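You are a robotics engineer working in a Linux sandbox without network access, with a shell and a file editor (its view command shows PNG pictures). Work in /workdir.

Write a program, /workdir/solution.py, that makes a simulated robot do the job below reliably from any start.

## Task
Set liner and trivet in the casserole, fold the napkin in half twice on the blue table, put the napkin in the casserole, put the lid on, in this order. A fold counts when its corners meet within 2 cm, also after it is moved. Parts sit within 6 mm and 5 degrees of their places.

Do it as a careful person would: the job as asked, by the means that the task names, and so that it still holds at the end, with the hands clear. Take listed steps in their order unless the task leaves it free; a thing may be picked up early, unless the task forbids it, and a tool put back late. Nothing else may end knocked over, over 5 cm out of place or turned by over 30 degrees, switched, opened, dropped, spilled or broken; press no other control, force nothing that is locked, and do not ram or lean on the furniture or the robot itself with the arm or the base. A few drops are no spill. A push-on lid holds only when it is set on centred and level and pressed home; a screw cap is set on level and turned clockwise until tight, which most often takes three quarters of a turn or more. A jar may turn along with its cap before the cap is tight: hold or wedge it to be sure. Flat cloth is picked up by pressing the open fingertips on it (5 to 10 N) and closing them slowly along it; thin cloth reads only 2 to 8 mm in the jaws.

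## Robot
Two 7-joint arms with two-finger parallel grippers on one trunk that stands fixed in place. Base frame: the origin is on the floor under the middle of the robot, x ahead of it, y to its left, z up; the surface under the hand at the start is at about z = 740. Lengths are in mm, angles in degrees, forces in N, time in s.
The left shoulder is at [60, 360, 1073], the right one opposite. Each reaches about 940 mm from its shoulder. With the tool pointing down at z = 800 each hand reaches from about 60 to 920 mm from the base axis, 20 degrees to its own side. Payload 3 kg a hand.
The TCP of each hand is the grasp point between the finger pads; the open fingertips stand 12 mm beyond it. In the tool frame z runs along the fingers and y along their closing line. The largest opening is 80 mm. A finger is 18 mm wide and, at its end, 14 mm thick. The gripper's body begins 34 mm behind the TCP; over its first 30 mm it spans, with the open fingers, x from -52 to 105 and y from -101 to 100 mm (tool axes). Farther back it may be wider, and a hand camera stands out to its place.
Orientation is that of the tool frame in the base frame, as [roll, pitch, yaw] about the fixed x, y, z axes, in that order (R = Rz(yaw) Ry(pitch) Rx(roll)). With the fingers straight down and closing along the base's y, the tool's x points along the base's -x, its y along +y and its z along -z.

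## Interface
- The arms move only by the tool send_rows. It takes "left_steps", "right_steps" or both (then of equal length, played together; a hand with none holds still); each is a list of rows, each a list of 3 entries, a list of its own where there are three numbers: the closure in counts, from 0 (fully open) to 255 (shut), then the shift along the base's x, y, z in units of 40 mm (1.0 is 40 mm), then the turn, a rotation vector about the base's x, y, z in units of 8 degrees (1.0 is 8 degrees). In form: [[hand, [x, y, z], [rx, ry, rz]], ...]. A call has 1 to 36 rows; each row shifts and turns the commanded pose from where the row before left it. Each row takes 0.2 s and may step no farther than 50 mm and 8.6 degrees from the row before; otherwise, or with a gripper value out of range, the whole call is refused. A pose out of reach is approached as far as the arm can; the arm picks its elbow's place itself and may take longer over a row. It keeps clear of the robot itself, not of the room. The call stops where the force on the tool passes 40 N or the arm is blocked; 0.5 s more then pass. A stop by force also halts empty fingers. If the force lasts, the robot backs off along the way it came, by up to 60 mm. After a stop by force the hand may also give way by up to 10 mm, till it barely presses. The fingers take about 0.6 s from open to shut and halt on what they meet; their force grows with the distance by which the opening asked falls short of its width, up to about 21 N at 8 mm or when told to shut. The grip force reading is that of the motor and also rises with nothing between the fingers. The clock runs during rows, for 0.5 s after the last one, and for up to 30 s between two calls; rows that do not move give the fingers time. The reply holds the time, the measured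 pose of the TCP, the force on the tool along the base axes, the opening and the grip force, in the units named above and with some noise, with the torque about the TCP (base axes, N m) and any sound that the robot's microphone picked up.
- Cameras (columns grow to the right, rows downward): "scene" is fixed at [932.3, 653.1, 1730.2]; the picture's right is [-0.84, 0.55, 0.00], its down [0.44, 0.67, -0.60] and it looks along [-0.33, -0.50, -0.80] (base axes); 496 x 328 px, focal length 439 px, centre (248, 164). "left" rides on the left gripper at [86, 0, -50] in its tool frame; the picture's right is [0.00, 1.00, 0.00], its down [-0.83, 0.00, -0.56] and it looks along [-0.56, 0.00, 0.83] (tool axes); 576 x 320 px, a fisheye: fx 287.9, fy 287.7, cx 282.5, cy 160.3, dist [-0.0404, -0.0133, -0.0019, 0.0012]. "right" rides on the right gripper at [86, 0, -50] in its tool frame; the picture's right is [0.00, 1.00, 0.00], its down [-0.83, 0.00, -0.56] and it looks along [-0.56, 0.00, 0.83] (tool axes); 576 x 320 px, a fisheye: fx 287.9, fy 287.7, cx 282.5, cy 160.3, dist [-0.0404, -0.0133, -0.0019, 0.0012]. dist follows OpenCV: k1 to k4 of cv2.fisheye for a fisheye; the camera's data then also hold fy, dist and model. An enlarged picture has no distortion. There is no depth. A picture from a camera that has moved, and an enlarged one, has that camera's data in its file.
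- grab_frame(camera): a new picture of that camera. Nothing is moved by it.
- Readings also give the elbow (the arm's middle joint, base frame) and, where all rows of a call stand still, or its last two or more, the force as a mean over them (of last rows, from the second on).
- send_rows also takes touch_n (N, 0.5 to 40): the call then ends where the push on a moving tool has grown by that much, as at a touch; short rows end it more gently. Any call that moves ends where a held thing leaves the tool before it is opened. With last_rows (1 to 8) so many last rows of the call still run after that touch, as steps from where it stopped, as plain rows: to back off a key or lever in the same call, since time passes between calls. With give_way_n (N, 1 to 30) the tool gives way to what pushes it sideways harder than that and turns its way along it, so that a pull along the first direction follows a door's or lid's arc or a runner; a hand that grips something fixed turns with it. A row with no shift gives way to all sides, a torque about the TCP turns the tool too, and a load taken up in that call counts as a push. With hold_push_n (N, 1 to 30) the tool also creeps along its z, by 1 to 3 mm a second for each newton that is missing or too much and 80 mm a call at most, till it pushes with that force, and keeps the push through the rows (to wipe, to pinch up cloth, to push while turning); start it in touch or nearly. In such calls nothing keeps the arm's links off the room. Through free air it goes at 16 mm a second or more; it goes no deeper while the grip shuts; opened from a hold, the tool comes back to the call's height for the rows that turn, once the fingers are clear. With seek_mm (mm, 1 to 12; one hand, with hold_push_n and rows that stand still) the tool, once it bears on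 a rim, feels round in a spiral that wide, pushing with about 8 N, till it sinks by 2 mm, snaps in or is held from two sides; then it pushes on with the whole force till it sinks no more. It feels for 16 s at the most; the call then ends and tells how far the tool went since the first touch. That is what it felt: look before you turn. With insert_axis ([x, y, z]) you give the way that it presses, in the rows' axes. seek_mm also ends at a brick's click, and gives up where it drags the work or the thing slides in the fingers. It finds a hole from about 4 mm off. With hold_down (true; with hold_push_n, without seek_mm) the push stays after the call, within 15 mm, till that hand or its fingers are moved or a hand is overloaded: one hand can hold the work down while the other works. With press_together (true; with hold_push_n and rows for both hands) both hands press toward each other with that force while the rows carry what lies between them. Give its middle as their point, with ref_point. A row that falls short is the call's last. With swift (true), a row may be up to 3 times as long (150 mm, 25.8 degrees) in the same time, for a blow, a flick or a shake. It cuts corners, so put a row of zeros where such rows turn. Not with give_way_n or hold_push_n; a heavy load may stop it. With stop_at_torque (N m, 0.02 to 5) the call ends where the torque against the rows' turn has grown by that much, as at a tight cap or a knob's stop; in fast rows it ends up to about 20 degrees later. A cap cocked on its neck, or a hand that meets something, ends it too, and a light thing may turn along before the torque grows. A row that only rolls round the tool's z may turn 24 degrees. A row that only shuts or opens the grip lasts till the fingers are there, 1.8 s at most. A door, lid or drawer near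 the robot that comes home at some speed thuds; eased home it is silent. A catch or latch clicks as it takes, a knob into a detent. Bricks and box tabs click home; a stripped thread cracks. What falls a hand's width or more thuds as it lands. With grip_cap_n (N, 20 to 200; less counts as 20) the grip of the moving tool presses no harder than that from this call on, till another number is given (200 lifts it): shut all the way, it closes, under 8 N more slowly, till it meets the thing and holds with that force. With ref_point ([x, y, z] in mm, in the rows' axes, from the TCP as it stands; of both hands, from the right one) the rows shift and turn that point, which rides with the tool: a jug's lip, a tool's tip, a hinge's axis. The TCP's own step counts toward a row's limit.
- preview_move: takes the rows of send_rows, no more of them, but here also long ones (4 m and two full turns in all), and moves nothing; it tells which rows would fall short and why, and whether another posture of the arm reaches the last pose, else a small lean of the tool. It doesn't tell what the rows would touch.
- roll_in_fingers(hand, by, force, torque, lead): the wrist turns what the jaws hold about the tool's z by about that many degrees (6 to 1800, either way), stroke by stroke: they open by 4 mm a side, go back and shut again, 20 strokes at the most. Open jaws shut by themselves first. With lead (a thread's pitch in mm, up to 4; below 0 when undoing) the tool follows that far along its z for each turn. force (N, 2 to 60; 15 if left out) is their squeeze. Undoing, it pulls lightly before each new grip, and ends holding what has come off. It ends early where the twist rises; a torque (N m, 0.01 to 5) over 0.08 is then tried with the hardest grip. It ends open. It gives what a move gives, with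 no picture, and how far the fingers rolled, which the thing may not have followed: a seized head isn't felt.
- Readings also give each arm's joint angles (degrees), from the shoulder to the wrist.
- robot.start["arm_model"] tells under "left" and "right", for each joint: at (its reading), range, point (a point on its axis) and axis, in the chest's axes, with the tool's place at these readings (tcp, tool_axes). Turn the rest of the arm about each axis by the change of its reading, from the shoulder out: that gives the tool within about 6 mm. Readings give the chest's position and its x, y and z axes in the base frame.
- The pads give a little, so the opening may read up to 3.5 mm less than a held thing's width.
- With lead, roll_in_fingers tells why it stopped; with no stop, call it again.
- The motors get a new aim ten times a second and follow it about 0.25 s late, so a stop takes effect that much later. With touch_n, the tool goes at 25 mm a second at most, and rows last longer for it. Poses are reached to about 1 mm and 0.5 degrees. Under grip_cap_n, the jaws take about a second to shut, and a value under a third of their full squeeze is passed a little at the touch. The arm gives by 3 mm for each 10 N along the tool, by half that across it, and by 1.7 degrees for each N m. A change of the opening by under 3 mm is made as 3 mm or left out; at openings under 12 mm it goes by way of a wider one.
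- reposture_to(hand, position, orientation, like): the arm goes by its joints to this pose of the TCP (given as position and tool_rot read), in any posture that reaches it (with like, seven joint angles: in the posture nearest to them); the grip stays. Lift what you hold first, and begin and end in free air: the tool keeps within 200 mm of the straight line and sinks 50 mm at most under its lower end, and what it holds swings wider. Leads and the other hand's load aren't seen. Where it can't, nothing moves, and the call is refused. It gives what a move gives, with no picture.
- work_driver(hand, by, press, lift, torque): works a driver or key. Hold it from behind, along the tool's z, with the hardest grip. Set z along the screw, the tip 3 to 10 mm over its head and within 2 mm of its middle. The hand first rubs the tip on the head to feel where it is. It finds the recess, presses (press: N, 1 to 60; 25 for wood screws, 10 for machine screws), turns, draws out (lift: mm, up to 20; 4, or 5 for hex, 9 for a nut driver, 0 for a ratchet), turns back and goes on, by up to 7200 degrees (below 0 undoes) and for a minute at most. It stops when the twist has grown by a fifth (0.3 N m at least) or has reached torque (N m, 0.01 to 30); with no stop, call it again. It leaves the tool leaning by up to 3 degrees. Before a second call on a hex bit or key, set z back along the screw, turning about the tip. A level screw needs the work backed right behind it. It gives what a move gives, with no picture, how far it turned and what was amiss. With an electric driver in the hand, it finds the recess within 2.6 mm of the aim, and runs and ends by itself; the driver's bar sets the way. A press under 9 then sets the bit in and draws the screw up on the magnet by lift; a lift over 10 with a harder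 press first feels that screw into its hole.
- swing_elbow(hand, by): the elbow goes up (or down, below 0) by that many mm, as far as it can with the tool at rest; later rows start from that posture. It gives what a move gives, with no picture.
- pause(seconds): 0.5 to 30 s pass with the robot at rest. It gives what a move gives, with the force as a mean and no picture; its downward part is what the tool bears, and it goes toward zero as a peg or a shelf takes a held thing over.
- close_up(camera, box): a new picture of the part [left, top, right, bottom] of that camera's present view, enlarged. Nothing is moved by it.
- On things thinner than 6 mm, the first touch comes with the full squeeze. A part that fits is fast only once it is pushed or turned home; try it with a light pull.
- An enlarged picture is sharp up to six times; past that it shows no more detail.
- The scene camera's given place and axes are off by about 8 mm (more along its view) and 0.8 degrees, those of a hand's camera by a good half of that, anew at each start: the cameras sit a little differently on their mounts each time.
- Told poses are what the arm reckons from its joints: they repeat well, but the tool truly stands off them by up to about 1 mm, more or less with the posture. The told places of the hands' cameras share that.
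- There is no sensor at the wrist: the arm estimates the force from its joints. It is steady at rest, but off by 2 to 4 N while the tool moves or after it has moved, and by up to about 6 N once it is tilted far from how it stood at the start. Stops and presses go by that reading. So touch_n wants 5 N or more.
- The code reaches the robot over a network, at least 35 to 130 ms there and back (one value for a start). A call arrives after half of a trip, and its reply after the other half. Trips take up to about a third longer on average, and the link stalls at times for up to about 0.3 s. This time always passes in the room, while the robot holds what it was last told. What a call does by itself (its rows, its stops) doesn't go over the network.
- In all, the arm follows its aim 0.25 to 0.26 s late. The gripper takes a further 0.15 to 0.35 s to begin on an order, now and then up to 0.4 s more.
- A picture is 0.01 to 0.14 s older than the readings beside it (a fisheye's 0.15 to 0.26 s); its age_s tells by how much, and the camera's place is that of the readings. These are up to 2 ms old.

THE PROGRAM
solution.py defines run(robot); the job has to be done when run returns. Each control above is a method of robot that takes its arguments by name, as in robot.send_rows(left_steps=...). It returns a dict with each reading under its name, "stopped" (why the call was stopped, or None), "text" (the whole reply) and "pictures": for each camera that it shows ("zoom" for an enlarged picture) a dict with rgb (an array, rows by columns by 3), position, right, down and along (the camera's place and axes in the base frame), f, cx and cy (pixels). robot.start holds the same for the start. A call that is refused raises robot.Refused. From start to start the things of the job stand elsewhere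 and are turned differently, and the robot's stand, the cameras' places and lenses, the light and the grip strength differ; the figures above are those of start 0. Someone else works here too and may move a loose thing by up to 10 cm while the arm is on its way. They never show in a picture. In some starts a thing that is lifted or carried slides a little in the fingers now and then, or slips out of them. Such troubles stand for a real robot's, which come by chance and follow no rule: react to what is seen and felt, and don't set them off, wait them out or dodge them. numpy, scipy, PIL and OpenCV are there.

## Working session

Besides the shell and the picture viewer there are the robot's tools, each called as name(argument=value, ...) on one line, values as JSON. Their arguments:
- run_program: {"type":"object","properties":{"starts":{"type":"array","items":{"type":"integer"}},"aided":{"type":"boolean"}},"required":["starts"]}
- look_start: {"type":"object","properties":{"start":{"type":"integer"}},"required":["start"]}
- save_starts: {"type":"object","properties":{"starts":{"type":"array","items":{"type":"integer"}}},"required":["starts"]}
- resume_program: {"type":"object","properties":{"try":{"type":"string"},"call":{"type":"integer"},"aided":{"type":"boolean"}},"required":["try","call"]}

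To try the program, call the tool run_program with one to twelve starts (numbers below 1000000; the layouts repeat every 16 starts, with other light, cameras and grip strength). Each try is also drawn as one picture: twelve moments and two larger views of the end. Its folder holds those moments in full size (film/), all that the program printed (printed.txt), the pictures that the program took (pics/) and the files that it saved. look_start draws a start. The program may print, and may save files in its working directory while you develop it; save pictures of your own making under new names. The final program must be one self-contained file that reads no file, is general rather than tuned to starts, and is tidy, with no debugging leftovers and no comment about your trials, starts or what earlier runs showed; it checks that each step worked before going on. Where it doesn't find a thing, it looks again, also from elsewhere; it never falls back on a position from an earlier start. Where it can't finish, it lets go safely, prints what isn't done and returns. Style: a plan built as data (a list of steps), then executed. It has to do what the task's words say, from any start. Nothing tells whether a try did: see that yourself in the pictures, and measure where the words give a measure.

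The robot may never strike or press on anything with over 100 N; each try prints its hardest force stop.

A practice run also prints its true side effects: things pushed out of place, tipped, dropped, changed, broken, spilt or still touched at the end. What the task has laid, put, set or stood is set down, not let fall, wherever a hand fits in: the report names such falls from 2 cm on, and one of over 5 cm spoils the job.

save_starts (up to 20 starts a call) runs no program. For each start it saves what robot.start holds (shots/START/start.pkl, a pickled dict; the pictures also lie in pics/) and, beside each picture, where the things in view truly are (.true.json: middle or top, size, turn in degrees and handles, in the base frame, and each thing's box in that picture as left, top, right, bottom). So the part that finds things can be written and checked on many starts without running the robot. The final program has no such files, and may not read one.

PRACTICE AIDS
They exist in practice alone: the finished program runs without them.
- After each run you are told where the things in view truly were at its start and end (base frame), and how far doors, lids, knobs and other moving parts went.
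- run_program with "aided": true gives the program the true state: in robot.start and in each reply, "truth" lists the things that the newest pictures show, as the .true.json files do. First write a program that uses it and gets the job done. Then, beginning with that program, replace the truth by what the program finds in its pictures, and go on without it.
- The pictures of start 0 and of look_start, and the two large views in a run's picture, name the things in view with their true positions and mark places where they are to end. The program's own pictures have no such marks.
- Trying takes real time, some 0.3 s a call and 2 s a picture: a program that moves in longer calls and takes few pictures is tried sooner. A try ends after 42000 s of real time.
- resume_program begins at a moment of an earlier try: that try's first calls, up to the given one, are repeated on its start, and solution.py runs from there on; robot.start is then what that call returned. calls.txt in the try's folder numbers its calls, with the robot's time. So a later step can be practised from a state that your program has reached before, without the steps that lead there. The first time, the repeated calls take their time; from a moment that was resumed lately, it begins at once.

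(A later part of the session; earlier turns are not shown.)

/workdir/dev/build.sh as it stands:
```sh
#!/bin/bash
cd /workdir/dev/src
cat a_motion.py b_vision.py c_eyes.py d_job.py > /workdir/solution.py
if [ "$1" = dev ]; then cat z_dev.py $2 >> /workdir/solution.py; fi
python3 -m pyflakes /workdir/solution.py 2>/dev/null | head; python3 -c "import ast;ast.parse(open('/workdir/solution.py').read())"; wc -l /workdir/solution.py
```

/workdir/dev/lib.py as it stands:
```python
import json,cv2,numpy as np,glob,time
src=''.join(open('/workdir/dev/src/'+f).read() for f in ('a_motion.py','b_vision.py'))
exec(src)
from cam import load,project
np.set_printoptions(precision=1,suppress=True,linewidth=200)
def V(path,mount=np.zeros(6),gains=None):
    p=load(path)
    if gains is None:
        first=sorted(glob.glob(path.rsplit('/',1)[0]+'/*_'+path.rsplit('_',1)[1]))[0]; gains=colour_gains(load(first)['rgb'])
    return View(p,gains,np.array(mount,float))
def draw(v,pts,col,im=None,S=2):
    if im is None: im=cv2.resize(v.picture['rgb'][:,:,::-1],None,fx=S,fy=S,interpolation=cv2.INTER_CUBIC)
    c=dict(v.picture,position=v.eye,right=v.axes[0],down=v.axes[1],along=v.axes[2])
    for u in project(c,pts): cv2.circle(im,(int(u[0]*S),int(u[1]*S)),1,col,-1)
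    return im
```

```bash
cd /workdir/dev && cat src/b_vision.py src/c_eyes.py
```

```text
# ---------------------------------------------------------------- pictures

TABLE_COLOUR = np.array([0.72, 0.86, 1.0])
CLOTH_Z = TABLE_Z + 2


def colour_gains(rgb):
    """Gains that give the table, the bluest large area of a picture, its usual colour."""
    pixels = cv2.GaussianBlur(rgb, (0, 0), 1.5).reshape(-1, 3).astype(float)
    pixels = pixels[pixels.min(1) > 25]
    warmth = pixels[:, 0] / pixels[:, 2]
    table = np.median(pixels[warmth < np.percentile(warmth, 30)], axis=0)
    return TABLE_COLOUR / table * table[2]


def mounted(picture, mount):
    """The camera's place and axes, corrected by a shift and a turn in its own axes."""
    told = np.array([picture['right'], picture['down'], picture['along']], float)
    return picture['position'] + mount[:3] @ told, turn(mount[3:], 1) @ told


class View:
    """A hand camera's picture, sorted by colour, that can be read at points of the room."""

    def __init__(self, picture, gains, mount):
        self.picture = picture
        self.eye, self.axes = mounted(picture, mount)
        rgb = cv2.GaussianBlur(picture['rgb'].astype(np.float32), (0, 0), 0.6) * gains
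        red, green, blue = np.moveaxis(rgb, -1, 0) + 2
        self.area = {'red': red > 1.4 * green,
                     'yellow': (green - blue > 0.13 * (red + green + blue) + 6) & (red < 1.4 * green),
                     'steel': (red > 0.87 * blue) & (red < 1.25 * green) & (green < 1.25 * blue),
                     'blue': red < 0.82 * blue}
        self.contrast = {'red': red - 1.15 * green, 'steel': rgb.min(-1)}

    def read(self, image, points):
        """The values of image where the points appear in it; NaN for those out of view."""
        lens = self.picture
        x, y, z = np.moveaxis((points - self.eye) @ self.axes.T, -1, 0)
        side = np.hypot(x, y) + 1e-9
        angle = np.arctan2(side, z)
        bent = angle * np.polyval([*lens['dist'][::-1], 1], angle ** 2) / side
        where = [lens['cy'] + lens['fy'] * bent * y - 0.5, lens['cx'] + lens['f'] * bent * x - 0.5]
        values = ndimage.map_coordinates(image.astype(np.float32), where, order=1, cval=np.nan)
        return np.where(angle < np.radians(62), values, np.nan)


def grid(centre, half, step):
    """A level square of points."""
    span = np.arange(-half, half + step / 2, step)
    return centre + np.stack(np.meshgrid(span, span, 0.0, indexing='ij'), -1)[:, :, 0]


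def meet(eye, rays, point, normal=UP):
    """Where rays from eye meet a plane."""
    return eye + rays * ((point - eye) @ normal / (rays @ normal))[..., None]


# ---------------------------------------------------------------- round things

Part = namedtuple('Part', 'name colour radius height')
CASSEROLE = Part('casserole', 'red', 124.0, 56.0)
LINER = Part('liner', 'steel', 116.0, 54.0)
TRIVET = Part('trivet', 'steel', 105.0, 20.0)
LID = Part('lid', 'red', 120.0, 10.0)
NAPKIN = Part('napkin', 'yellow', 130.0, CLOTH_Z - TABLE_Z)
KNOB = Part('lid', 'steel', 19.5, 46.0)
CASSEROLE_FOOT = Part('casserole', 'red', 118.0, 0.0)
SPOKES = 180


class Ring(namedtuple('Ring', 'centre normal', defaults=[UP])):
    """The pose of a part's rim."""

    @property
    def tilt(self):
        return np.degrees(np.arccos(min(self.normal[2], 1)))

    def spokes(self, count):
        angles = np.linspace(0, 2 * np.pi, count, endpoint=False)
        return np.column_stack([np.cos(angles), np.sin(angles), 0 * angles]) @ swing(UP, self.normal).T


def match_outline(view, part, guess, reach):
    """The ring near guess at which the part's colour ends best, and the share of it that does."""
    step = max(reach / 55, 2)
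    centres = grid(guess.centre, reach, step).reshape(-1, 1, 3)
    spokes, area = guess.spokes(36), view.area[part.colour]
    inside = view.read(area, centres + spokes * (part.radius - 1.5 - step / 2))
    outside = centres + spokes * (part.radius + 2 + step / 2)
    beyond = np.fmin(view.read(area, outside), view.read(area, outside - guess.normal * part.height))
    ends = inside * (1 - beyond)
    share = np.nansum(ends, 1) / np.maximum(np.isfinite(ends).sum(1), 20)
    share = ndimage.gaussian_filter(share.reshape(2 * [int(np.sqrt(len(share)))]), 0.5).ravel()
    best = guess._replace(centre=centres[share.argmax(), 0])
    return match_outline(view, part, best, 3 * step) if step > 2 else (best, share.max())


def rim_rays(view, part, ring, span):
    """Rays to the sharpest edge within span of the ring, wherever there is one."""
    spokes, radii = ring.spokes(SPOKES), part.radius + np.arange(-span - 2, span + 2.1, 0.2)
    profile = view.read(view.contrast[part.colour], ring.centre + spokes[:, None] * radii[:, None])
    drop = np.nan_to_num(-ndimage.gaussian_filter1d(profile, 3, axis=1, order=1)[:, 9:-9] / 0.2)
    peak = drop.argmax(1)
    found = (drop.max(1) > 2) & (peak > 0) & (peak < drop.shape[1] - 1)
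    return (ring.centre + spokes * radii[peak + 9, None] - view.eye)[found]


def fit_rim(views, part, ring, spans, level=True):
    """Fits the ring to the rim's edge; also gives the share of the rim that lies on an edge.

    A level ring keeps its height; any other is free to rise and tilt.
    """
    def moved(x):
        _, dx, dy, dz, roll, pitch = np.pad(x, (0, 6 - len(x)))
        return Ring(ring.centre + [dx, dy, dz], turn([roll, pitch, 0], 1) @ ring.normal)

    def misfit(x):
        centre, normal = moved(x)
        radii = [np.linalg.norm(meet(view.eye, r, centre, normal) - centre, axis=1) for view, r in zip(views, rays)]
        return np.append(np.concatenate(radii) - part.radius - x[0], np.full(3, 0.3 * x[0]))

    for span in spans:
        rays = [rim_rays(view, part, ring, span) for view in views]
        if min(map(len, rays)) < SPOKES / 6:
            return ring, 0.0
        most = np.array([2.5, 12, 12, 12, 8, 8])[:3 if level else 6]
        fit = least_squares(misfit, 0 * most, bounds=(-most, most), loss='cauchy', f_scale=span / 5, xtol=1e-3)
        ring = moved(fit.x)
    rays = [rim_rays(view, part, ring, 5) for view in views]
    return ring, (np.abs(misfit(fit.x[:1])) < 1).sum() / SPOKES / len(views)


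def fit_level_rim(view, part, guess):
    """Fits a level rim that is within about 5 mm of the guess, keeping clear of other edges."""
    starts = [guess] + [guess + 2.5 * heading(angle) for angle in range(0, 360, 60)]
    return max((fit_rim([view], part, Ring(start), (3, 2.5)) for start in starts), key=lambda fit: fit[1])


def find_level_rim(view, part, near, support=0.45):
    """The middle of a level rim at the height of near and within 130 mm of it, or None."""
    ring, share = match_outline(view, part, Ring(near), 130)
    ring, seen = fit_level_rim(view, part, ring.centre)
    return ring.centre if share > 0.4 and seen > support else None


def fit_loose_rim(views, part, guess):
    """Fits a rim that may be some way off the guess in place, height and tilt."""
    shifts = [np.zeros(3)] + [12 * way * sign for way in np.eye(3) for sign in (1, -1)]
    leans = [np.eye(3)] + [turn(heading(angle), 9) for angle in range(0, 360, 90)]
    fits = []
    for lean in leans:
        for shift in shifts:
            start = Ring(guess.centre + shift, lean @ guess.normal)
            fits.append(fit_rim(views, part, start, (9, 6, 4, 2.5), level=False))
            if fits[-1][1] > 0.5:
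                return fits[-1]
    return max(fits, key=lambda fit: fit[1])


def find_fallen_rim(views, part, near, prop):
    """The rim of a part that lies within 100 mm of near, at any height and tilted to or from prop, or None."""
    spots = grid(at(near, TABLE_Z + part.height), 100, 4).reshape(-1, 1, 3)
    outward = (spots - prop) * [1, 1, 0] / (apart(spots, prop)[..., None] + 1e-9)
    forward, sideways, _ = Ring(near).spokes(30).T[..., None]
    images = [ndimage.gaussian_filter(view.contrast[part.colour], 1.5) for view in views]
    guesses = []
    for tilt in np.radians(range(-30, 41, 5)):
        spokes = forward * (outward * np.cos(tilt) - UP * np.sin(tilt)) + sideways * np.cross(UP, outward)
        for rise in range(0, 70, 8):
            inside, outside = (spots + UP * rise + spokes * (part.radius + off) for off in (-2.5, 3.5))
            drops = [view.read(image, inside) - view.read(image, outside) for view, image in zip(views, images)]
            score = np.nansum(np.clip(drops, 0, 15), (0, 2))
            best = score.argmax()
            normal = UP * np.cos(tilt) + outward[best, 0] * np.sin(tilt)
            guesses.append((score[best], Ring(spots[best, 0] + UP * rise, normal)))
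    guesses.sort(key=lambda guess: -guess[0])
    fits = [fit_rim(views, part, ring, (6, 4, 2.5), level=False) for _, ring in guesses[:8]]
    ring, support = max(fits, key=lambda fit: fit[1])
    return ring if support > 0.63 else None


def count_holes(view, centre):
    """The number of small dark spots around centre: the trivet has them, the liner's floor has none."""
    points = grid(centre, 90, 1)
    grey = np.nan_to_num(view.read(view.contrast['steel'], points))
    spots, _ = ndimage.label((grey < 0.7 * ndimage.grey_closing(grey, 13)) & (apart(points, centre) < 75))
    return np.sum(np.bincount(spots.ravel())[1:] >= 4)


# ---------------------------------------------------------------- cloth

def cloth_area(view, near, reach, step):
    """A level grid, and its largest patch of yellow with the stripes between."""
    points = grid(near, reach, step)
    yellow = ndimage.binary_opening(view.read(view.area['yellow'], points) > 0.5, np.ones((3, 3)))
    labels, count = ndimage.label(ndimage.maximum_filter(yellow, int(28 / step)))
    if count == 0:
        return points, yellow
    return points, yellow & (labels == np.bincount(labels[yellow]).argmax())


class Cloth(namedtuple('Cloth', 'centre line width length extent')):
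    """A cloth's outline: its width lies along the bearing line, its length at right angles.

    Both are means between its corners; extent gives them with all that sticks out.
    """

    def measures(self, width, length):
        return max(abs(self.width - width), abs(self.length - length), *(self.extent - (width, length))) < 18


def find_cloth(view, near, line):
    """The outline of the cloth, with the axis nearest to line as its own, or None."""
    points, cloth = cloth_area(view, near, 260, 0.8)
    if cloth.sum() * 0.8 ** 2 < 4000:
        return None
    points = points[cloth]
    box = cv2.boxPoints(cv2.minAreaRect(points[:, :2].astype(np.float32)))
    line += (bearing(box[1] - box[0]) - line + 45) % 90 - 45
    corners = []
    for quarter in range(4):
        outward = heading(line + 45 + 90 * quarter)
        out = points @ outward
        corners.append(points[out > out.max() - 1.5].mean(0) + outward * 1.5)
    a, b, c, d = corners
    width, length = (a + d - b - c) / 2, (a + b - c - d) / 2
    line = bearing(width + turn(UP, -90) @ length)
    extent = np.ptp(points @ turn(UP, line), axis=0)[:2]
    return Cloth(np.mean(corners, axis=0), line, np.linalg.norm(width), np.linalg.norm(length), extent)


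def cloth_ends(view, position, line):
    """How far the cloth reaches behind and ahead of the fingers at position."""
    ahead, along = np.arange(-175, 175, 0.5), np.arange(-18, 19.0)
    points = at(position, CLOTH_Z + 1) + ahead[:, None, None] * heading(line + 90) + along[:, None] * heading(line)
    reached = ahead[(view.read(view.area['yellow'], points) > 0.5).sum(1) >= 3]
    return np.array([-reached.min(), reached.max()]) if len(reached) else np.zeros(2)


def table_edge(view, near):
    """The x at which the table begins."""
    points = grid(at(near, TABLE_Z), 320, 2)
    labels, _ = ndimage.label(ndimage.binary_opening(view.read(view.area['blue'], points) > 0.5, np.ones((5, 5))))
    table = labels == np.bincount(labels[labels > 0], minlength=1).argmax()
    return points[int(np.percentile(table.argmax(0)[table.any(0)], 20)), 0, 0]


def check_middles(view, near):
    """The middles of the yellow checks of the flat napkin, the largest check first."""
    points, cloth = cloth_area(view, near, 230, 0.8)
    labels, count = ndimage.label(cloth)
    checks = sorted((points[labels == k + 1] for k in range(count)), key=len, reverse=True)
    return np.array([check.mean(0) for check in checks if len(check) > 100]).reshape(-1, 3)


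def fit_mount(views, near):
    """The camera's mount error under which all views put the napkin's checks at the same places.

    Also gives by how much they still disagree.
    """
    seen = [check_middles(view, near) for view in views]
    if min(map(len, seen)) < 12:
        return np.zeros(6), np.inf
    pattern = max(seen, key=len)
    rays = np.full((len(views), len(pattern), 3), np.nan)
    for row, view, middles in zip(rays, views, seen):
        gaps = apart((middles - middles[0])[:, None], pattern - pattern[0])
        close = gaps.min(1) < 8
        row[gaps.argmin(1)[close]] = (middles[close] - view.eye) @ view.axes.T
    usable = np.isfinite(rays[..., 0])

    def scatter(mount):
        cameras = [mounted(view.picture, mount) for view in views]
        places = np.array([meet(eye, row @ axes, near) for row, (eye, axes) in zip(rays, cameras)])
        return (places - np.nanmean(places, 0))[usable][:, :2].ravel()

    fit = least_squares(scatter, np.zeros(6), loss='soft_l1', f_scale=0.4)
    return fit.x, np.percentile(np.abs(fit.fun), 85)


# ---------------------------------------------------------------- looking

CAMERA = np.array([86.0, 0.0, -50.0])
LOOKING_LEAN = -27.0
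SURVEY = [(hand, np.array([x, SIDE[hand] * y, TABLE_Z]))
          for x, y in ((570, 330), (830, 100), (450, 80), (820, 380), (450, 380)) for hand in HANDS]

# Where the left camera aims from the napkin's middle, from what height and with what yaw.
CALIBRATION_VIEWS = [((0, 130, 0), 440, 0), ((0, 0, 0), 350, 0), ((-110, 0, 0), 400, -85),
                     ((0, 130, 0), 440, -170), ((0, 0, 0), 340, -170)]

# Where the left camera stands to look at a part that the other hand holds, and at one that has fallen.
SIDE_VIEWS = [(-100, 280, 260), (130, 250, 300)]
FALLEN_VIEWS = [(-140, 20, 330), (50, 160, 330)]


def mirrored(vector, hand):
    """A vector given for the left hand, for either."""
    return np.multiply(vector, [1.0, SIDE[hand], 1.0])


class Eyes:
    """Finds things with the hand cameras and remembers where they were last seen."""

    def __init__(self, arms):
        self.arms = arms
        self.gains = {}
        self.mount = {hand: np.zeros(6) for hand in HANDS}
        self.top = {part: TABLE_Z + part.height for part in (CASSEROLE, LINER, TRIVET, LID, NAPKIN)}
        self.places = {}
        self.doubted = {}
        self.table_edge = None

    def views(self, hands):
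        self.arms.robot.pause(seconds=0.5)
        views = []
        for hand in hands:
            picture = self.arms.robot.grab_frame(camera=hand)['pictures'][hand]
            if hand not in self.gains:
                self.gains[hand] = colour_gains(picture['rgb'])
            views.append(View(picture, self.gains[hand], self.mount[hand]))
        return views

    def look(self, hand, target, offset, yaw):
        """Looks at target from target + offset, or from as near to there as the arm gets."""
        homeward = unit(at(shoulder(hand) - target - offset, 0))
        for pull in range(0, 400, 20):
            eye = target + offset + pull * homeward
            rot = swing(-UP, unit(target - eye)) @ tool(yaw, LOOKING_LEAN)
            position = eye - rot @ CAMERA
            if reach_left(hand, position, rot) > 20:
                break
        self.arms.travel(hand, position, rot, 80)
        return self.views([hand])[0]

    def look_down(self, hand, target, height, yaw=0.0):
        self.arms.make_way(hand, target)
        return self.look(hand, target, UP * height, yaw)

    def look_from_side(self, hand, target):
        return [self.look(hand, target, mirrored(offset, hand), -90 * SIDE[hand]) for offset in SIDE_VIEWS]

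    def survey(self, *parts):
        """Looks over the table from one spot after another till these things are found."""
        best = dict.fromkeys(parts, 0.5)
        for hand, spot in SURVEY:
            view = self.look_down(hand, spot, 450)
            for part in parts:
                near = at(spot, self.top[part])
                if part is NAPKIN:
                    points, cloth = cloth_area(view, near, 440, 3)
                    place, share = points[cloth].sum(0) / max(cloth.sum(), 1), cloth.sum() / 1000
                else:
                    (place, _), share = match_outline(view, part, Ring(near), 440)
                if share > best[part]:
                    best[part], self.places[part] = share, place
            if min(best.values()) > 0.75:
                return
        for part in parts:
            if part not in self.places:
                raise Trouble(f'the {part.name} is not to be seen')

    def locate(self, part, measure):
        """Measures a thing from right above it; looks around if it is not where it was.

        measure(hand, near) gives the thing's middle, or None, and what else it found.
        """
        for _ in range(4):
            if part not in self.places:
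                self.survey(part)
            near = self.places.pop(part)
            centre, found = measure(nearer_hand(near), near)
            if centre is not None:
                self.places[part] = centre
                if apart(centre, near) < 30:
                    return found
        raise Trouble(f'the {part.name} is not to be found')

    def locate_rim(self, part):
        def measure(hand, near):
            centre = find_level_rim(self.look_down(hand, near, 330, -60 * SIDE[hand]), part, near)
            return centre, centre
        return self.locate(part, measure)

    def locate_fallen(self, hand, part, near, prop):
        """The rim of a part that has fallen at near and rests on the thing at prop, or else None."""
        target = at(near, prop[2])
        self.arms.make_way(hand, target)
        views = [self.look(hand, target, mirrored(offset, hand), -60 * SIDE[hand]) for offset in FALLEN_VIEWS]
        ring = find_fallen_rim(views, part, near, prop)
        return ring if ring is not None and ring.centre[2] > TABLE_Z + part.height + 6 else None

    def locate_cloth(self, line, height=400):
        def measure(hand, near):
            view = self.look_down(hand, near, height, line - 180 * (hand == 'left'))
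            if self.table_edge is None:
                self.table_edge = table_edge(view, near)
            cloth = find_cloth(view, near, line)
            return cloth and cloth.centre, cloth
        return self.locate(NAPKIN, measure)

    def seen_twice(self, part, centre):
        """Notes a place that a close look did not bear out; tells whether it was the same last time."""
        last, self.doubted[part] = self.doubted.get(part), centre
        return last is not None and apart(last, centre) < 3

    def calibrate(self, hand):
        """Finds how the hand's camera really sits from several views of the flat napkin."""
        near = self.locate_cloth(90).centre
        views = [self.look_down(hand, near + mirrored(aim, hand), height, yaw * SIDE[hand])
                 for aim, height, yaw in CALIBRATION_VIEWS]
        mount, scatter = fit_mount(views, near)
        if scatter > 0.9:
            raise Trouble(f'the views of the {hand} camera disagree')
        self.mount[hand] = mount
```

```bash
cd /workdir/dev && cat chk.py; cat fs.py; ./build.sh; diff final_082.py /workdir/solution.py
```

```text
# top views of the napkin: folded on the table, and in the casserole, from the program's own pictures
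from lib import *
import re,sys,os
def tile(p,z):
    v=V(p); c=meet(v.eye,v.axes[2],np.array([0,0,z]))
    cl=find_cloth(v,c,90)
    if cl is None: return None,None
    g=grid(np.zeros(3),85,0.55)@turn(UP,cl.line).T+cl.centre
    im=np.dstack([np.nan_to_num(v.read(v.picture['rgb'][:,:,k],g)) for k in (2,1,0)]).astype(np.uint8)
    return cl,np.ascontiguousarray(im)
T=[]
for d in sorted(glob.glob(f'/workdir/runs/{sys.argv[1]}_start*')):
    grabs=[int(l.split()[0]) for l in open(d+'/calls.txt') if 'grab_frame' in l]
    pics=sorted(p for p in glob.glob(d+'/pics/*.png') if not os.path.basename(p).startswith('000'))
    found={}
    for n,p in list(zip(grabs,pics))[30:]:
        j=json.load(open(p[:-4]+'.json')); z=j['position'][2]
        for name,zz,h in (('table',742,400),('in',765,330)):
            if abs(z-zz-h)<9:
                cl,im=tile(p,zz)
                if cl and cl.length<170 and cl.width<170: found[name]=(n,cl,im)
    o=[d[-9:]]
    for name in ('table','in'):
        if name not in found: T.append(np.zeros_like(T[0])); continue
        n,cl,im=found[name]; cv2.putText(im,d.split('start')[1]+' '+name,(3,14),0,0.5,(0,0,255),1); T.append(im)
        o+=[name,'#%d'%n,'%.0fx%.0f'%(cl.width,cl.length),cl.extent.round()]
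    print(*o)
while len(T)%6: T.append(np.zeros_like(T[0]))
cv2.imwrite('m.png',np.vstack([np.hstack(T[i:i+6]) for i in range(0,len(T),6)]))
import glob,sys,re
for r in [a for a in sys.argv[1:] if a!='-v']:
    for f in sorted(glob.glob(f'/workdir/runs/{r}_start*/log.txt'),key=lambda f:int(re.findall(r'start(\d+)',f)[0])):
        out=[re.findall(r'start(\d+)',f)[0]+':']; on=False; want=False
        for l in open(f):
            l=re.sub(r'\s+',' ',l).replace('. ',' ').replace('.]',']').replace('[ ','[').replace(' ]',']')
            if 'in half again' in l: on=True
            if '== put the lid' in l: on=False
            if not on: continue
            if ' variant' in l: out.append('\n   V'+l.split('variant ')[1].strip().replace(' ','/'))
            if ' cloth' in l and 'own' in l and not want and int(re.findall(r'S (\d+)',l)[0])>200:
                o=eval(re.findall(r'own (\S+)',l)[0]); out.append('e%d,%d l%d,%d'%(o[0][0],o[1][0],o[3][1]-o[0][1],o[2][1]-o[1][1]))
            if ' extent' in l and 'drawn' not in l and '-v' not in sys.argv: continue
            if ' extent' in l: out.append(l.split('extent ')[1].strip().replace(' ',',').replace(',w,',' w').replace(',drawn,',' d') if '[40,40' not in l else '')
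            if 'regrasp' in l: out.append('RE'+l.split('regrasp ')[1].replace('variant ','').replace(' ','')[:6])
            if '!!' in l: out.append('!!')
            if ' release' in l: want=True; out.append('r'+l.split('release ')[1].strip().replace(' ',','))
            if ' scoop' in l: out.append('| sc'+l.split('scoop ')[1].strip().replace(' ',','))
            if want and ' cloth' in l:
                want=False; out.append(re.findall(r'\d+x\d+',l)[0] if 'x' in l else 'none')
                if 'own' in l:
                    o=eval(re.findall(r'own (\S+)',l)[0]); S=int(re.findall(r'S (\d+)',l)[0])
                    out.append('S%d'%S+str([[p[0]-o[0][0],p[1]-o[0][1]] for p in o[1:]]).replace(' ',''))
        print(*out)
1268 /workdir/solution.py
952a953,958
> # The least that each hand's jaws read with all layers between them, and the most if these lie flat.
> Layers = namedtuple('Layers', 'left right most')
> TWO_PINCHED = Layers(1.2, 1.2, 3.5)
> FOUR_PINCHED = Layers(1.4, 2.1, 7.2)
> FOUR_SCOOPED = Layers(1.4, 2.45, 7.2)
> 
955,959c961,965
< # it, the hands' place at the pinch, how far ahead of the middle line they aim, the jaws' openings
< # to try there and the push, the least that each hand's jaws read with all layers between them,
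< # the hands' way down and the room that the cloth takes meanwhile, both about the spot where it
< # comes to lie, and the hands' next place.
< Fold = namedtuple('Fold', 'size pinch aim openings push thickness way step footprint then')
---
> # it, the hands' place at the pinch, where they aim from the cloth's middle (along the line and
> # ahead), the jaws' openings to try there, the push and the layers that it gathers, the hands' way
> # down and the room that the cloth takes meanwhile, both about the spot where it comes to lie,
> # and the hands' next place.
> Fold = namedtuple('Fold', 'size pinch aim openings push layers way step footprint then')
964c970
< FIRST_FOLD = Fold((260, 260), FIRST_PINCH, 1, (38, 42, 35), 8, {'left': 1.2, 'right': 1.2},
---
> FIRST_FOLD = Fold((260, 260), FIRST_PINCH, (0, 1), (38, 35, 33), 8, TWO_PINCHED,
967c973
< SECOND_FOLD = Fold((130, 260), SECOND_PINCH, -2.5, (41, 44, 38), 10, {'left': 1.4, 'right': 2.1},
---
> SECOND_FOLD = Fold((130, 260), SECOND_PINCH, (0, -2.5), (41, 37), 10, FOUR_PINCHED,
970,971c976,978
< FOUR_LAYERS = {'left': 1.4, 'right': 2.45}
< CRUMPLED = 7.2
---
> 
> # A ridge that leaves less of the cloth's length beside it has pleats in it.
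> CLEAN_SPAN = 203.0
993c1000
<         self.aims = {fold.size: fold.aim for fold in (FIRST_FOLD, SECOND_FOLD)}
---
>         self.aims = {fold.size: at(fold.aim, 0) for fold in (FIRST_FOLD, SECOND_FOLD)}
1061c1068
<     def holds(self, thickness):
---
>     def holds(self, layers):
1063c1070
<         return all(thickness[hand] < self.arms.width(hand) < CRUMPLED for hand in HANDS)
---
>         return all(getattr(layers, hand) < self.arms.width(hand) < layers.most for hand in HANDS)
1065,1068c1072,1075
<     def unevenness(self, line):
<         """How much longer the cloth is ahead of the fingers than behind them, at the worse hand."""
<         ends = [cloth_ends(view, self.arms.pose(hand)[0], line) for hand, view in zip(HANDS, self.eyes.views(HANDS))]
<         return max((ahead - behind for behind, ahead in ends), key=abs)
---
>     def ends(self, line):
>         """How far the cloth reaches behind and ahead of the fingers, at each hand."""
>         return np.transpose([cloth_ends(view, self.arms.pose(hand)[0], line)
>                              for hand, view in zip(HANDS, self.eyes.views(HANDS))])
1071,1082c1078,1086
<         """Gathers the cloth between the fingertips and lifts the ridge; a bad gather is smoothed out."""
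<         arms, lifted = self.arms, pair.shifted(up=RIDGE_LIFT)
<         arms.slide_jaws([opening] * 8, hold_push_n=fold.push)
<         arms.slide_jaws([*range(opening - 4, 12, -4), 0, 0, 0], hold_push_n=fold.push)
<         arms.move_pair([pair, lifted], 4)
<         uneven = self.unevenness(pair.line)
<         if not self.holds(fold.thickness) or abs(uneven) > 14:
<             self.aims[fold.size] += 2.5 * np.sign(uneven) * (abs(uneven) > 14)
<             arms.move_pair([lifted, pair.shifted(up=4)], 4)
<             arms.slide_jaws([0] * 6, hold_push_n=fold.push)
<             arms.slide_jaws(range(14, opening + 6, 4), hold_push_n=fold.push)
<             arms.slide_jaws([opening + 4] * 3, UP * 16)
---
>         """Gathers the cloth between the fingertips, lifts the ridge and checks it."""
>         self.arms.slide_jaws([opening] * 8, hold_push_n=fold.push)
>         self.arms.slide_jaws([*range(opening - 4, 12, -4), 0, 0, 0], hold_push_n=fold.push)
>         self.arms.move_pair([pair, pair.shifted(up=RIDGE_LIFT)], 4)
>         behind, ahead = self.ends(pair.line)
>         uneven = max(ahead - behind, key=abs)
>         if not self.holds(fold.layers) or abs(uneven) > 14 or min(behind + ahead) < CLEAN_SPAN:
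>             self.aims[fold.size][1] += 2.5 * np.sign(uneven) * (abs(uneven) > 14)
>             self.smooth_out(pair, fold, opening)
1084a1089,1095
>     def smooth_out(self, pair, fold, opening):
>         """Lowers the ridge and spreads it flat with the fingertips pressed on it."""
>         self.arms.move_pair([pair.shifted(up=RIDGE_LIFT), pair.shifted(up=4)], 4)
>         self.arms.slide_jaws([0] * 6, hold_push_n=fold.push)
>         self.arms.slide_jaws(range(14, opening + 6, 4), hold_push_n=fold.push)
>         self.arms.slide_jaws([opening + 4] * 3, UP * 16)
> 
1112c1123
<         pair = fold.pinch.about(cloth.centre)._replace(line=cloth.line).shifted(self.aims[fold.size])
---
>         pair = fold.pinch.about(cloth.centre + turn(UP, cloth.line) @ self.aims[fold.size])._replace(line=cloth.line)
1144c1155
<         if not self.holds(FOUR_LAYERS):
---
>         if not self.holds(FOUR_SCOOPED):
```

```bash
cd /workdir/runs && ls -d 122_start3015 && cat 122_start3015/printed.txt | tail -40; grep -n "" 122_start3015/calls.txt | sed -n '120,175p' | cut -c1-170
```

```text
122_start3015
fold the napkin in half: stopped in row 4 (left hand): the held thing left the tool; the commanded pose is now the measured one
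fold the napkin in half: the napkin does not lie as it should for this fold
fold the napkin in half: the napkin does not lie as it should for this fold
fold the napkin in half: the napkin does not lie as it should for this fold
fold the napkin in half: the napkin does not lie as it should for this fold
fold the napkin in half: the napkin does not lie as it should for this fold
Not done: fold the napkin in half; fold the napkin in half again; put the napkin in the casserole; put the lid on
120:120 177.0 s reposture_to
121:121 178.1 s pause
122:122 178.1 s grab_frame
123:123 181.7 s reposture_to
124:124 185.0 s reposture_to
125:125 186.1 s pause
126:126 186.2 s grab_frame
127:127 189.3 s reposture_to
128:128 192.2 s send_rows
129:129 195.2 s send_rows
130:130 196.8 s send_rows
131:131 198.5 s send_rows
132:132 200.9 s reposture_to
133:133 201.9 s pause
134:134 202.0 s grab_frame
135:135 204.5 s send_rows
136:136 208.4 s reposture_to
137:137 210.6 s send_rows
138:138 214.1 s reposture_to
139:139 216.1 s send_rows
140:140 219.3 s send_rows
141:141 220.3 s pause
142:142 220.4 s grab_frame
143:143 222.6 s send_rows
144:144 231.1 s send_rows
145:145 232.3 s send_rows
146:146 234.2 s send_rows
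147:147 237.2 s send_rows
148:148 239.6 s send_rows
149:149 243.3 s reposture_to
150:150 245.7 s send_rows
151:151 249.4 s reposture_to
152:152 250.5 s pause
153:153 250.6 s grab_frame
154:154 251.4 s reposture_to
155:155 252.5 s pause
156:156 252.6 s grab_frame
157:157 253.4 s reposture_to
158:158 254.4 s pause
159:159 254.5 s grab_frame
160:160 255.4 s reposture_to
161:161 256.4 s pause
162:162 256.5 s grab_frame
163:163 257.4 s reposture_to
164:164 258.4 s pause
165:165 258.5 s grab_frame
166:166 261.1 s reposture_to
```

```bash
cd /workdir/dev && cat src/z_dev.py; sed -n '1,200p' ../runs/122_start3015/log.txt | cut -c1-200 | grep -n -A30 "fold the napkin in half" | head -70
```

```text
# ---- development logging
import traceback
np.set_printoptions(precision=1, suppress=True, linewidth=200)
TRUTH = {}
LOG = open('log.txt', 'w')
NAMES = {'casserole': 'casserole', 'liner': 'steel liner', 'trivet': 'steel trivet', 'lid': 'casserole lid', 'napkin': 'napkin'}
NOW = {'t': 0, 'n': 0}
def log(*a):
    print('%5.0f #%d' % (NOW['t'], NOW['n']), *a, file=LOG, flush=True)
def true(part):
    return TRUTH.get(NAMES[part.name], {})
class Spy:
    def __init__(s, robot):
        s.r = robot; s.start = robot.start; s.Refused = robot.Refused; s.take(robot.start)
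    def take(s, r):
        for t in r.get('truth') or []:
            if 'centre' in t:
                if t['name'] == 'casserole' and t['name'] in TRUTH and apart(t['centre'], TRUTH['casserole']['centre']) > 1.5: log('   CASSEROLE MOVED', np.subtract(t['centre'], TRUTH['casserole']['centre']))
                TRUTH[t['name']] = t
        if 't' in r: NOW['t'] = r['t']
    def __getattr__(s, name):
        def call(**k):
            t0 = NOW['t']
            try: r = getattr(s.r, name)(**k)
            except s.Refused as e:
                log('   REFUSED', name, k.get('hand'), np.round(k.get('position', 0)), str(e)[:150]); raise
            NOW['n'] += 1; s.take(r)
            if name == 'reposture_to': log('   posture', k['hand'], np.round(k['position']), np.round(r[k['hand'] + '_joint angles']), np.round(r[k['hand'] + '_elbow']), 'dt %.1f' % (r['t'] - t0))
            st = r.get('stopped')
            if st and 'changed by as much' not in st: log('   STOP', st[:st.find(';')][:95], *[np.round(r[h + k]).astype(int).tolist() for k in ('_position', '_contact_force' if 'force' in st else '_joint angles') for h in HANDS])
            elif not st:
                for line in r['text'].split('\n'):
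                    if 'out of reach' in line: log('   SHORT', line[:5], line[58:170], *[np.round(r[h + k]).astype(int).tolist() for k in ('_position', '_joint angles') for h in HANDS])
                    if 'thud' in line or 'click' in line: log('   SOUND', line[:150])
            return r
        return call
def after(owner, name, show):
    f = getattr(owner, name) if owner else globals()[name]
    def g(*a, **k):
        r = f(*a, **k)
        try: show(r, *a, **k)
        except Exception: log('LOGERR', traceback.format_exc()[-300:])
        return r
    setattr(owner, name, g) if owner else globals().__setitem__(name, g)
def err(part, c):
    return (c - true(part)['centre'])[:2] if true(part) else ''
def own():
    return np.array(true(NAPKIN)['own_corners'])
def spread():
    C = own(); return round(max(np.linalg.norm(a - b) for a in C for b in C))
after(Eyes, 'survey', lambda r, e, *parts: log('survey', *['%s %s' % (p.name, err(p, e.places[p])) for p in parts]))
after(None, 'fit_mount', lambda r, *a: log('mount', r[0][:3], (r[0][3:] * 10), 'scatter %.2f' % r[1]))
after(None, 'find_level_rim', lambda r, v, part, near, support=0: log(' rim', part.name, 'close' if support else '', None if r is None else err(part, r), 'su %.2f' % FIT[0][1]))
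after(None, 'table_edge', lambda r, *a: log(' edge', r))
def show_loose(r, views, part, guess):
    ring, su = r; t = true(part)
    mid = ring.centre - ring.normal * (part.height / 2 if part is not LID else -13)
    log(' held', part.name, 'off guess', ring.centre - guess.centre, 'tilt %.1f su %.2f' % (ring.tilt, su), *(['err', mid - t['centre'], 'true tilt', t['tilt']] if t else []))
after(None, 'fit_loose_rim', show_loose)
after(Setter, 'take', lambda r, s, *a: log(' picked', s.part.name, s.hand, s.arms.width(s.hand), s.arms.pose(s.hand)[0], 'yaw %.0f' % yaw_of(s.hand, s.arms.pose(s.hand)[1])))
def show_low(r, s, ring):
    t = None
    log(' lowered', s.part.name, s.arms.state[s.hand + '_contact_force'], 'z', s.arms.pose(s.hand)[0][2], bool(s.arms.state['stopped']), 'above seat %.1f' % (s.expected_ring().centre[2] - s.setting.seat), *([np.subtract(t['centre'], true(CASSEROLE)['centre']), t['tilt']] if t else []))
after(Setter, 'lower', show_low)
def show_fit(r, view, part, seat):
    log('  seatfit', part.name, (r[0].centre - seat)[:2], 'su %.2f' % r[1], *([np.subtract(true(part)['centre'], true(CASSEROLE)['centre']), true(part)['tilt']] if true(part) else []))
after(Setter, 'seated', lambda r, s: log(' seated', s.part.name, r, 'su %.2f' % FIT[0][1], (FIT[0][0].centre - s.place)[:2], *([np.subtract(true(s.part)['centre'], true(CASSEROLE)['centre']), true(s.part)['tilt']] if true(s.part) else [])))
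FIT = [0]
after(None, 'fit_level_rim', lambda r, *a: FIT.__setitem__(0, r))
after(Setter, 'draw_near', lambda r, s, c: log(' drew', c, s.arms.pose(s.hand)[0]))
def show_cloth(c, view, near, line):
    if c is None: return log(' cloth none')
    o = []
    if true(NAPKIN):
        F = np.array([heading(c.line), heading(c.line + 90)]).T; K = (np.array(true(NAPKIN)['corners']) - c.centre) @ F
        o = ['box', np.r_[K.min(0), K.max(0)][[0, 2, 1, 3]].round(), 'own', str(((own() - c.centre) @ F).round().astype(int).tolist()).replace(' ', ''), 'S', spread(), 'top', true(NAPKIN)['top_z'] - 740]
    log(' cloth', c.centre[:2].round(), 'line %.1f %.0fx%.0f' % (c.line, c.width, c.length), *o)
after(None, 'find_cloth', show_cloth)
after(Folder, 'slide', lambda r, f, c, s: log(' slid', s[:2]))
Folder.widths = lambda f: np.array([f.arms.width(h) for h in HANDS])
CS = []
ENDS = []
after(None, 'cloth_ends', lambda r, *a: ENDS.append(r))
def show_still(r, f, cloth):
    if true(NAPKIN): CS[:] = [own()]
    log(' extent', np.round([*ENDS[-2], ENDS[-1][0]]).astype(int), 'w', f.widths(), r)
after(Folder, 'still_there', show_still)
def show_uneven(r, f, line):
    o = ['drawn']
    if true(NAPKIN) and CS:
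        e = heading(line + 90); C0 = CS[0]; d = (C0 - own()) @ e * np.sign((C0 - C0.mean(0)) @ e)
        o = ['drawn', d.round().astype(int)[[0, 1, 3, 2]]]
    log(' extent', np.round([*ENDS[-2], *ENDS[-1]]).astype(int), 'w', f.widths(), *o)
after(Folder, 'ends', show_uneven)
after(None, 'count_holes', lambda r, *a: log(' holes', r))
after(Folder, 'scoop', lambda r, f, *c: log(' scoop', f.widths()))
_release = Folder.release
def release(f, pair, *a):
    log(' release', f.widths()); _release(f, pair, *a)
after(Arms, 'grip', lambda r, a, hands, w: w == 22 and log('  opened', *[a.state[h + '_contact_force'] for h in HANDS]))
SU = []
after(None, 'fit_rim', lambda r, *a, **k: SU.append(round(r[1], 2)))
def show_fallen(ring, views, part, near, prop):
    t = true(part); o = []
    if ring is not None and t: o = ['err', ring.centre - ring.normal * (part.height / 2 if part is not LID else -13) - t['centre'], 'tilt %.1f' % ring.tilt]
    log(' fallen', part.name, 'near', near[:2].round(), 'prop', prop.round(), 'true', t.get('centre'), t.get('tilt'), 'su', max(SU[-8:]), *o)
after(None, 'find_fallen_rim', show_fallen)
Folder.release = release
_carry = carry_out
def carry_out(job, step):
    log('==', step.title); return _carry(job, step)
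after(Job, 'clear_hands', lambda r, j: log('!! trouble'))
_run = run
def run(robot):
    _run(Spy(robot)); log('end')
61:  178 #122 == fold the napkin in half
62-  182 #123    posture right [ 340. -400. 1080.] [ -8. -51.  -0. 160.  -0.  71.  -8.] [-133. -333. 1335.] dt 3.6
63-  185 #124    posture left [ 621.  184. 1058.] [ 34.  14. -10. 102. -23.  77. -58.] [ 198.  284. 1359.] dt 3.3
64-  186 #126  cloth [621. 238.] line 93.8 255x252 box [-130.  129. -130.  129.] own [[129,129],[-130,125],[-129,-126],[129,-130]] S 363 top 7.0
65-  189 #127    posture left [615. 335. 900.] [-18.  17.  21. 126.  -9.  39. -77.] [ 225.  383. 1354.] dt 3.2
66-  197 #130  slid [-2.  29.9]
67-  201 #132    posture left [ 619.  214. 1058.] [ 35.  12. -14. 106. -23.  74. -60.] [ 189.  293. 1366.] dt 2.4
68-  202 #134  cloth [620. 266.] line 93.8 256x252 box [-130.  129. -130.  129.] own [[129,129],[-130,126],[-129,-126],[129,-130]] S 364 top 4.0
69-  208 #136    posture left [610. 395. 900.] [-76.  55.  79. 122. -63.  64. -50.] [ 203.  601. 1241.] dt 3.9
70-  214 #138    posture right [628. 136. 900.] [ 38.  48.   5.  71.  -4.  61. -51.] [ 285. -176. 1222.] dt 3.5
71-  220 #142  extent [126 128  42] w [37.6 38.2] True
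72-  232 #145    STOP stopped in row 4 (left hand): the held thing left the tool [613, 350, 761] [624, 180, 761] [-61, 63, 61, 118, -76, 53, -40] [41, 70, 5, 52, -5, 58, -48]
73-  237 #147 !! trouble
74-  243 #149    posture right [ 340. -400. 1080.] [ -8. -51.  -0. 160.  -0.  71.  -8.] [-133. -334. 1335.] dt 3.7
75-  249 #151    posture left [ 620.  212. 1058.] [ 35.  12. -14. 106. -23.  74. -60.] [ 189.  293. 1365.] dt 3.7
76-  250 #153  cloth [619. 265.] line 93.7 256x225 box [-131.  129. -116.  116.] own [[129,116],[-131,113],[-129,-113],[129,-116]] S 346 top 19.0
77-  250 #153 !! trouble
78-  251 #154    posture left [ 619.  211. 1058.] [ 35.  12. -14. 105. -23.  74. -60.] [ 189.  292. 1365.] dt 0.9
79-  252 #156  cloth [619. 264.] line 93.8 256x226 box [-130.  130. -116.  116.] own [[130,116],[-130,113],[-129,-113],[129,-116]] S 346 top 19.0
80-  252 #156 !! trouble
81-  253 #157    posture left [ 619.  210. 1058.] [ 35.  12. -14. 106. -23.  74. -60.] [ 189.  293. 1366.] dt 0.9
82-  254 #159  cloth [619. 264.] line 93.8 256x226 box [-130.  130. -116.  116.] own [[130,116],[-130,113],[-129,-113],[129,-116]] S 346 top 19.0
83-  254 #159 !! trouble
84-  255 #160    posture left [ 619.  210. 1058.] [ 35.  12. -14. 106. -23.  74. -60.] [ 189.  293. 1366.] dt 1.0
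85-  256 #162  cloth [619. 264.] line 93.9 257x225 box [-130.  130. -116.  115.] own [[130,115],[-130,113],[-129,-112],[129,-116]] S 346 top 19.0
86-  256 #162 !! trouble
87-  257 #163    posture left [ 619.  210. 1058.] [ 35.  12. -14. 106. -23.  74. -60.] [ 189.  293. 1366.] dt 1.0
88-  258 #165  cloth [619. 264.] line 93.9 256x225 box [-130.  130. -116.  116.] own [[130,116],[-130,113],[-129,-112],[129,-116]] S 346 top 19.0
89-  258 #165 !! trouble
90-  258 #165 == take the hands away
91-  261 #166    posture left [ 320.  480. 1080.] [-24. -50.  -0. 160.  -0.  70. -24.] [-114.  282. 1338.] dt 2.7
```

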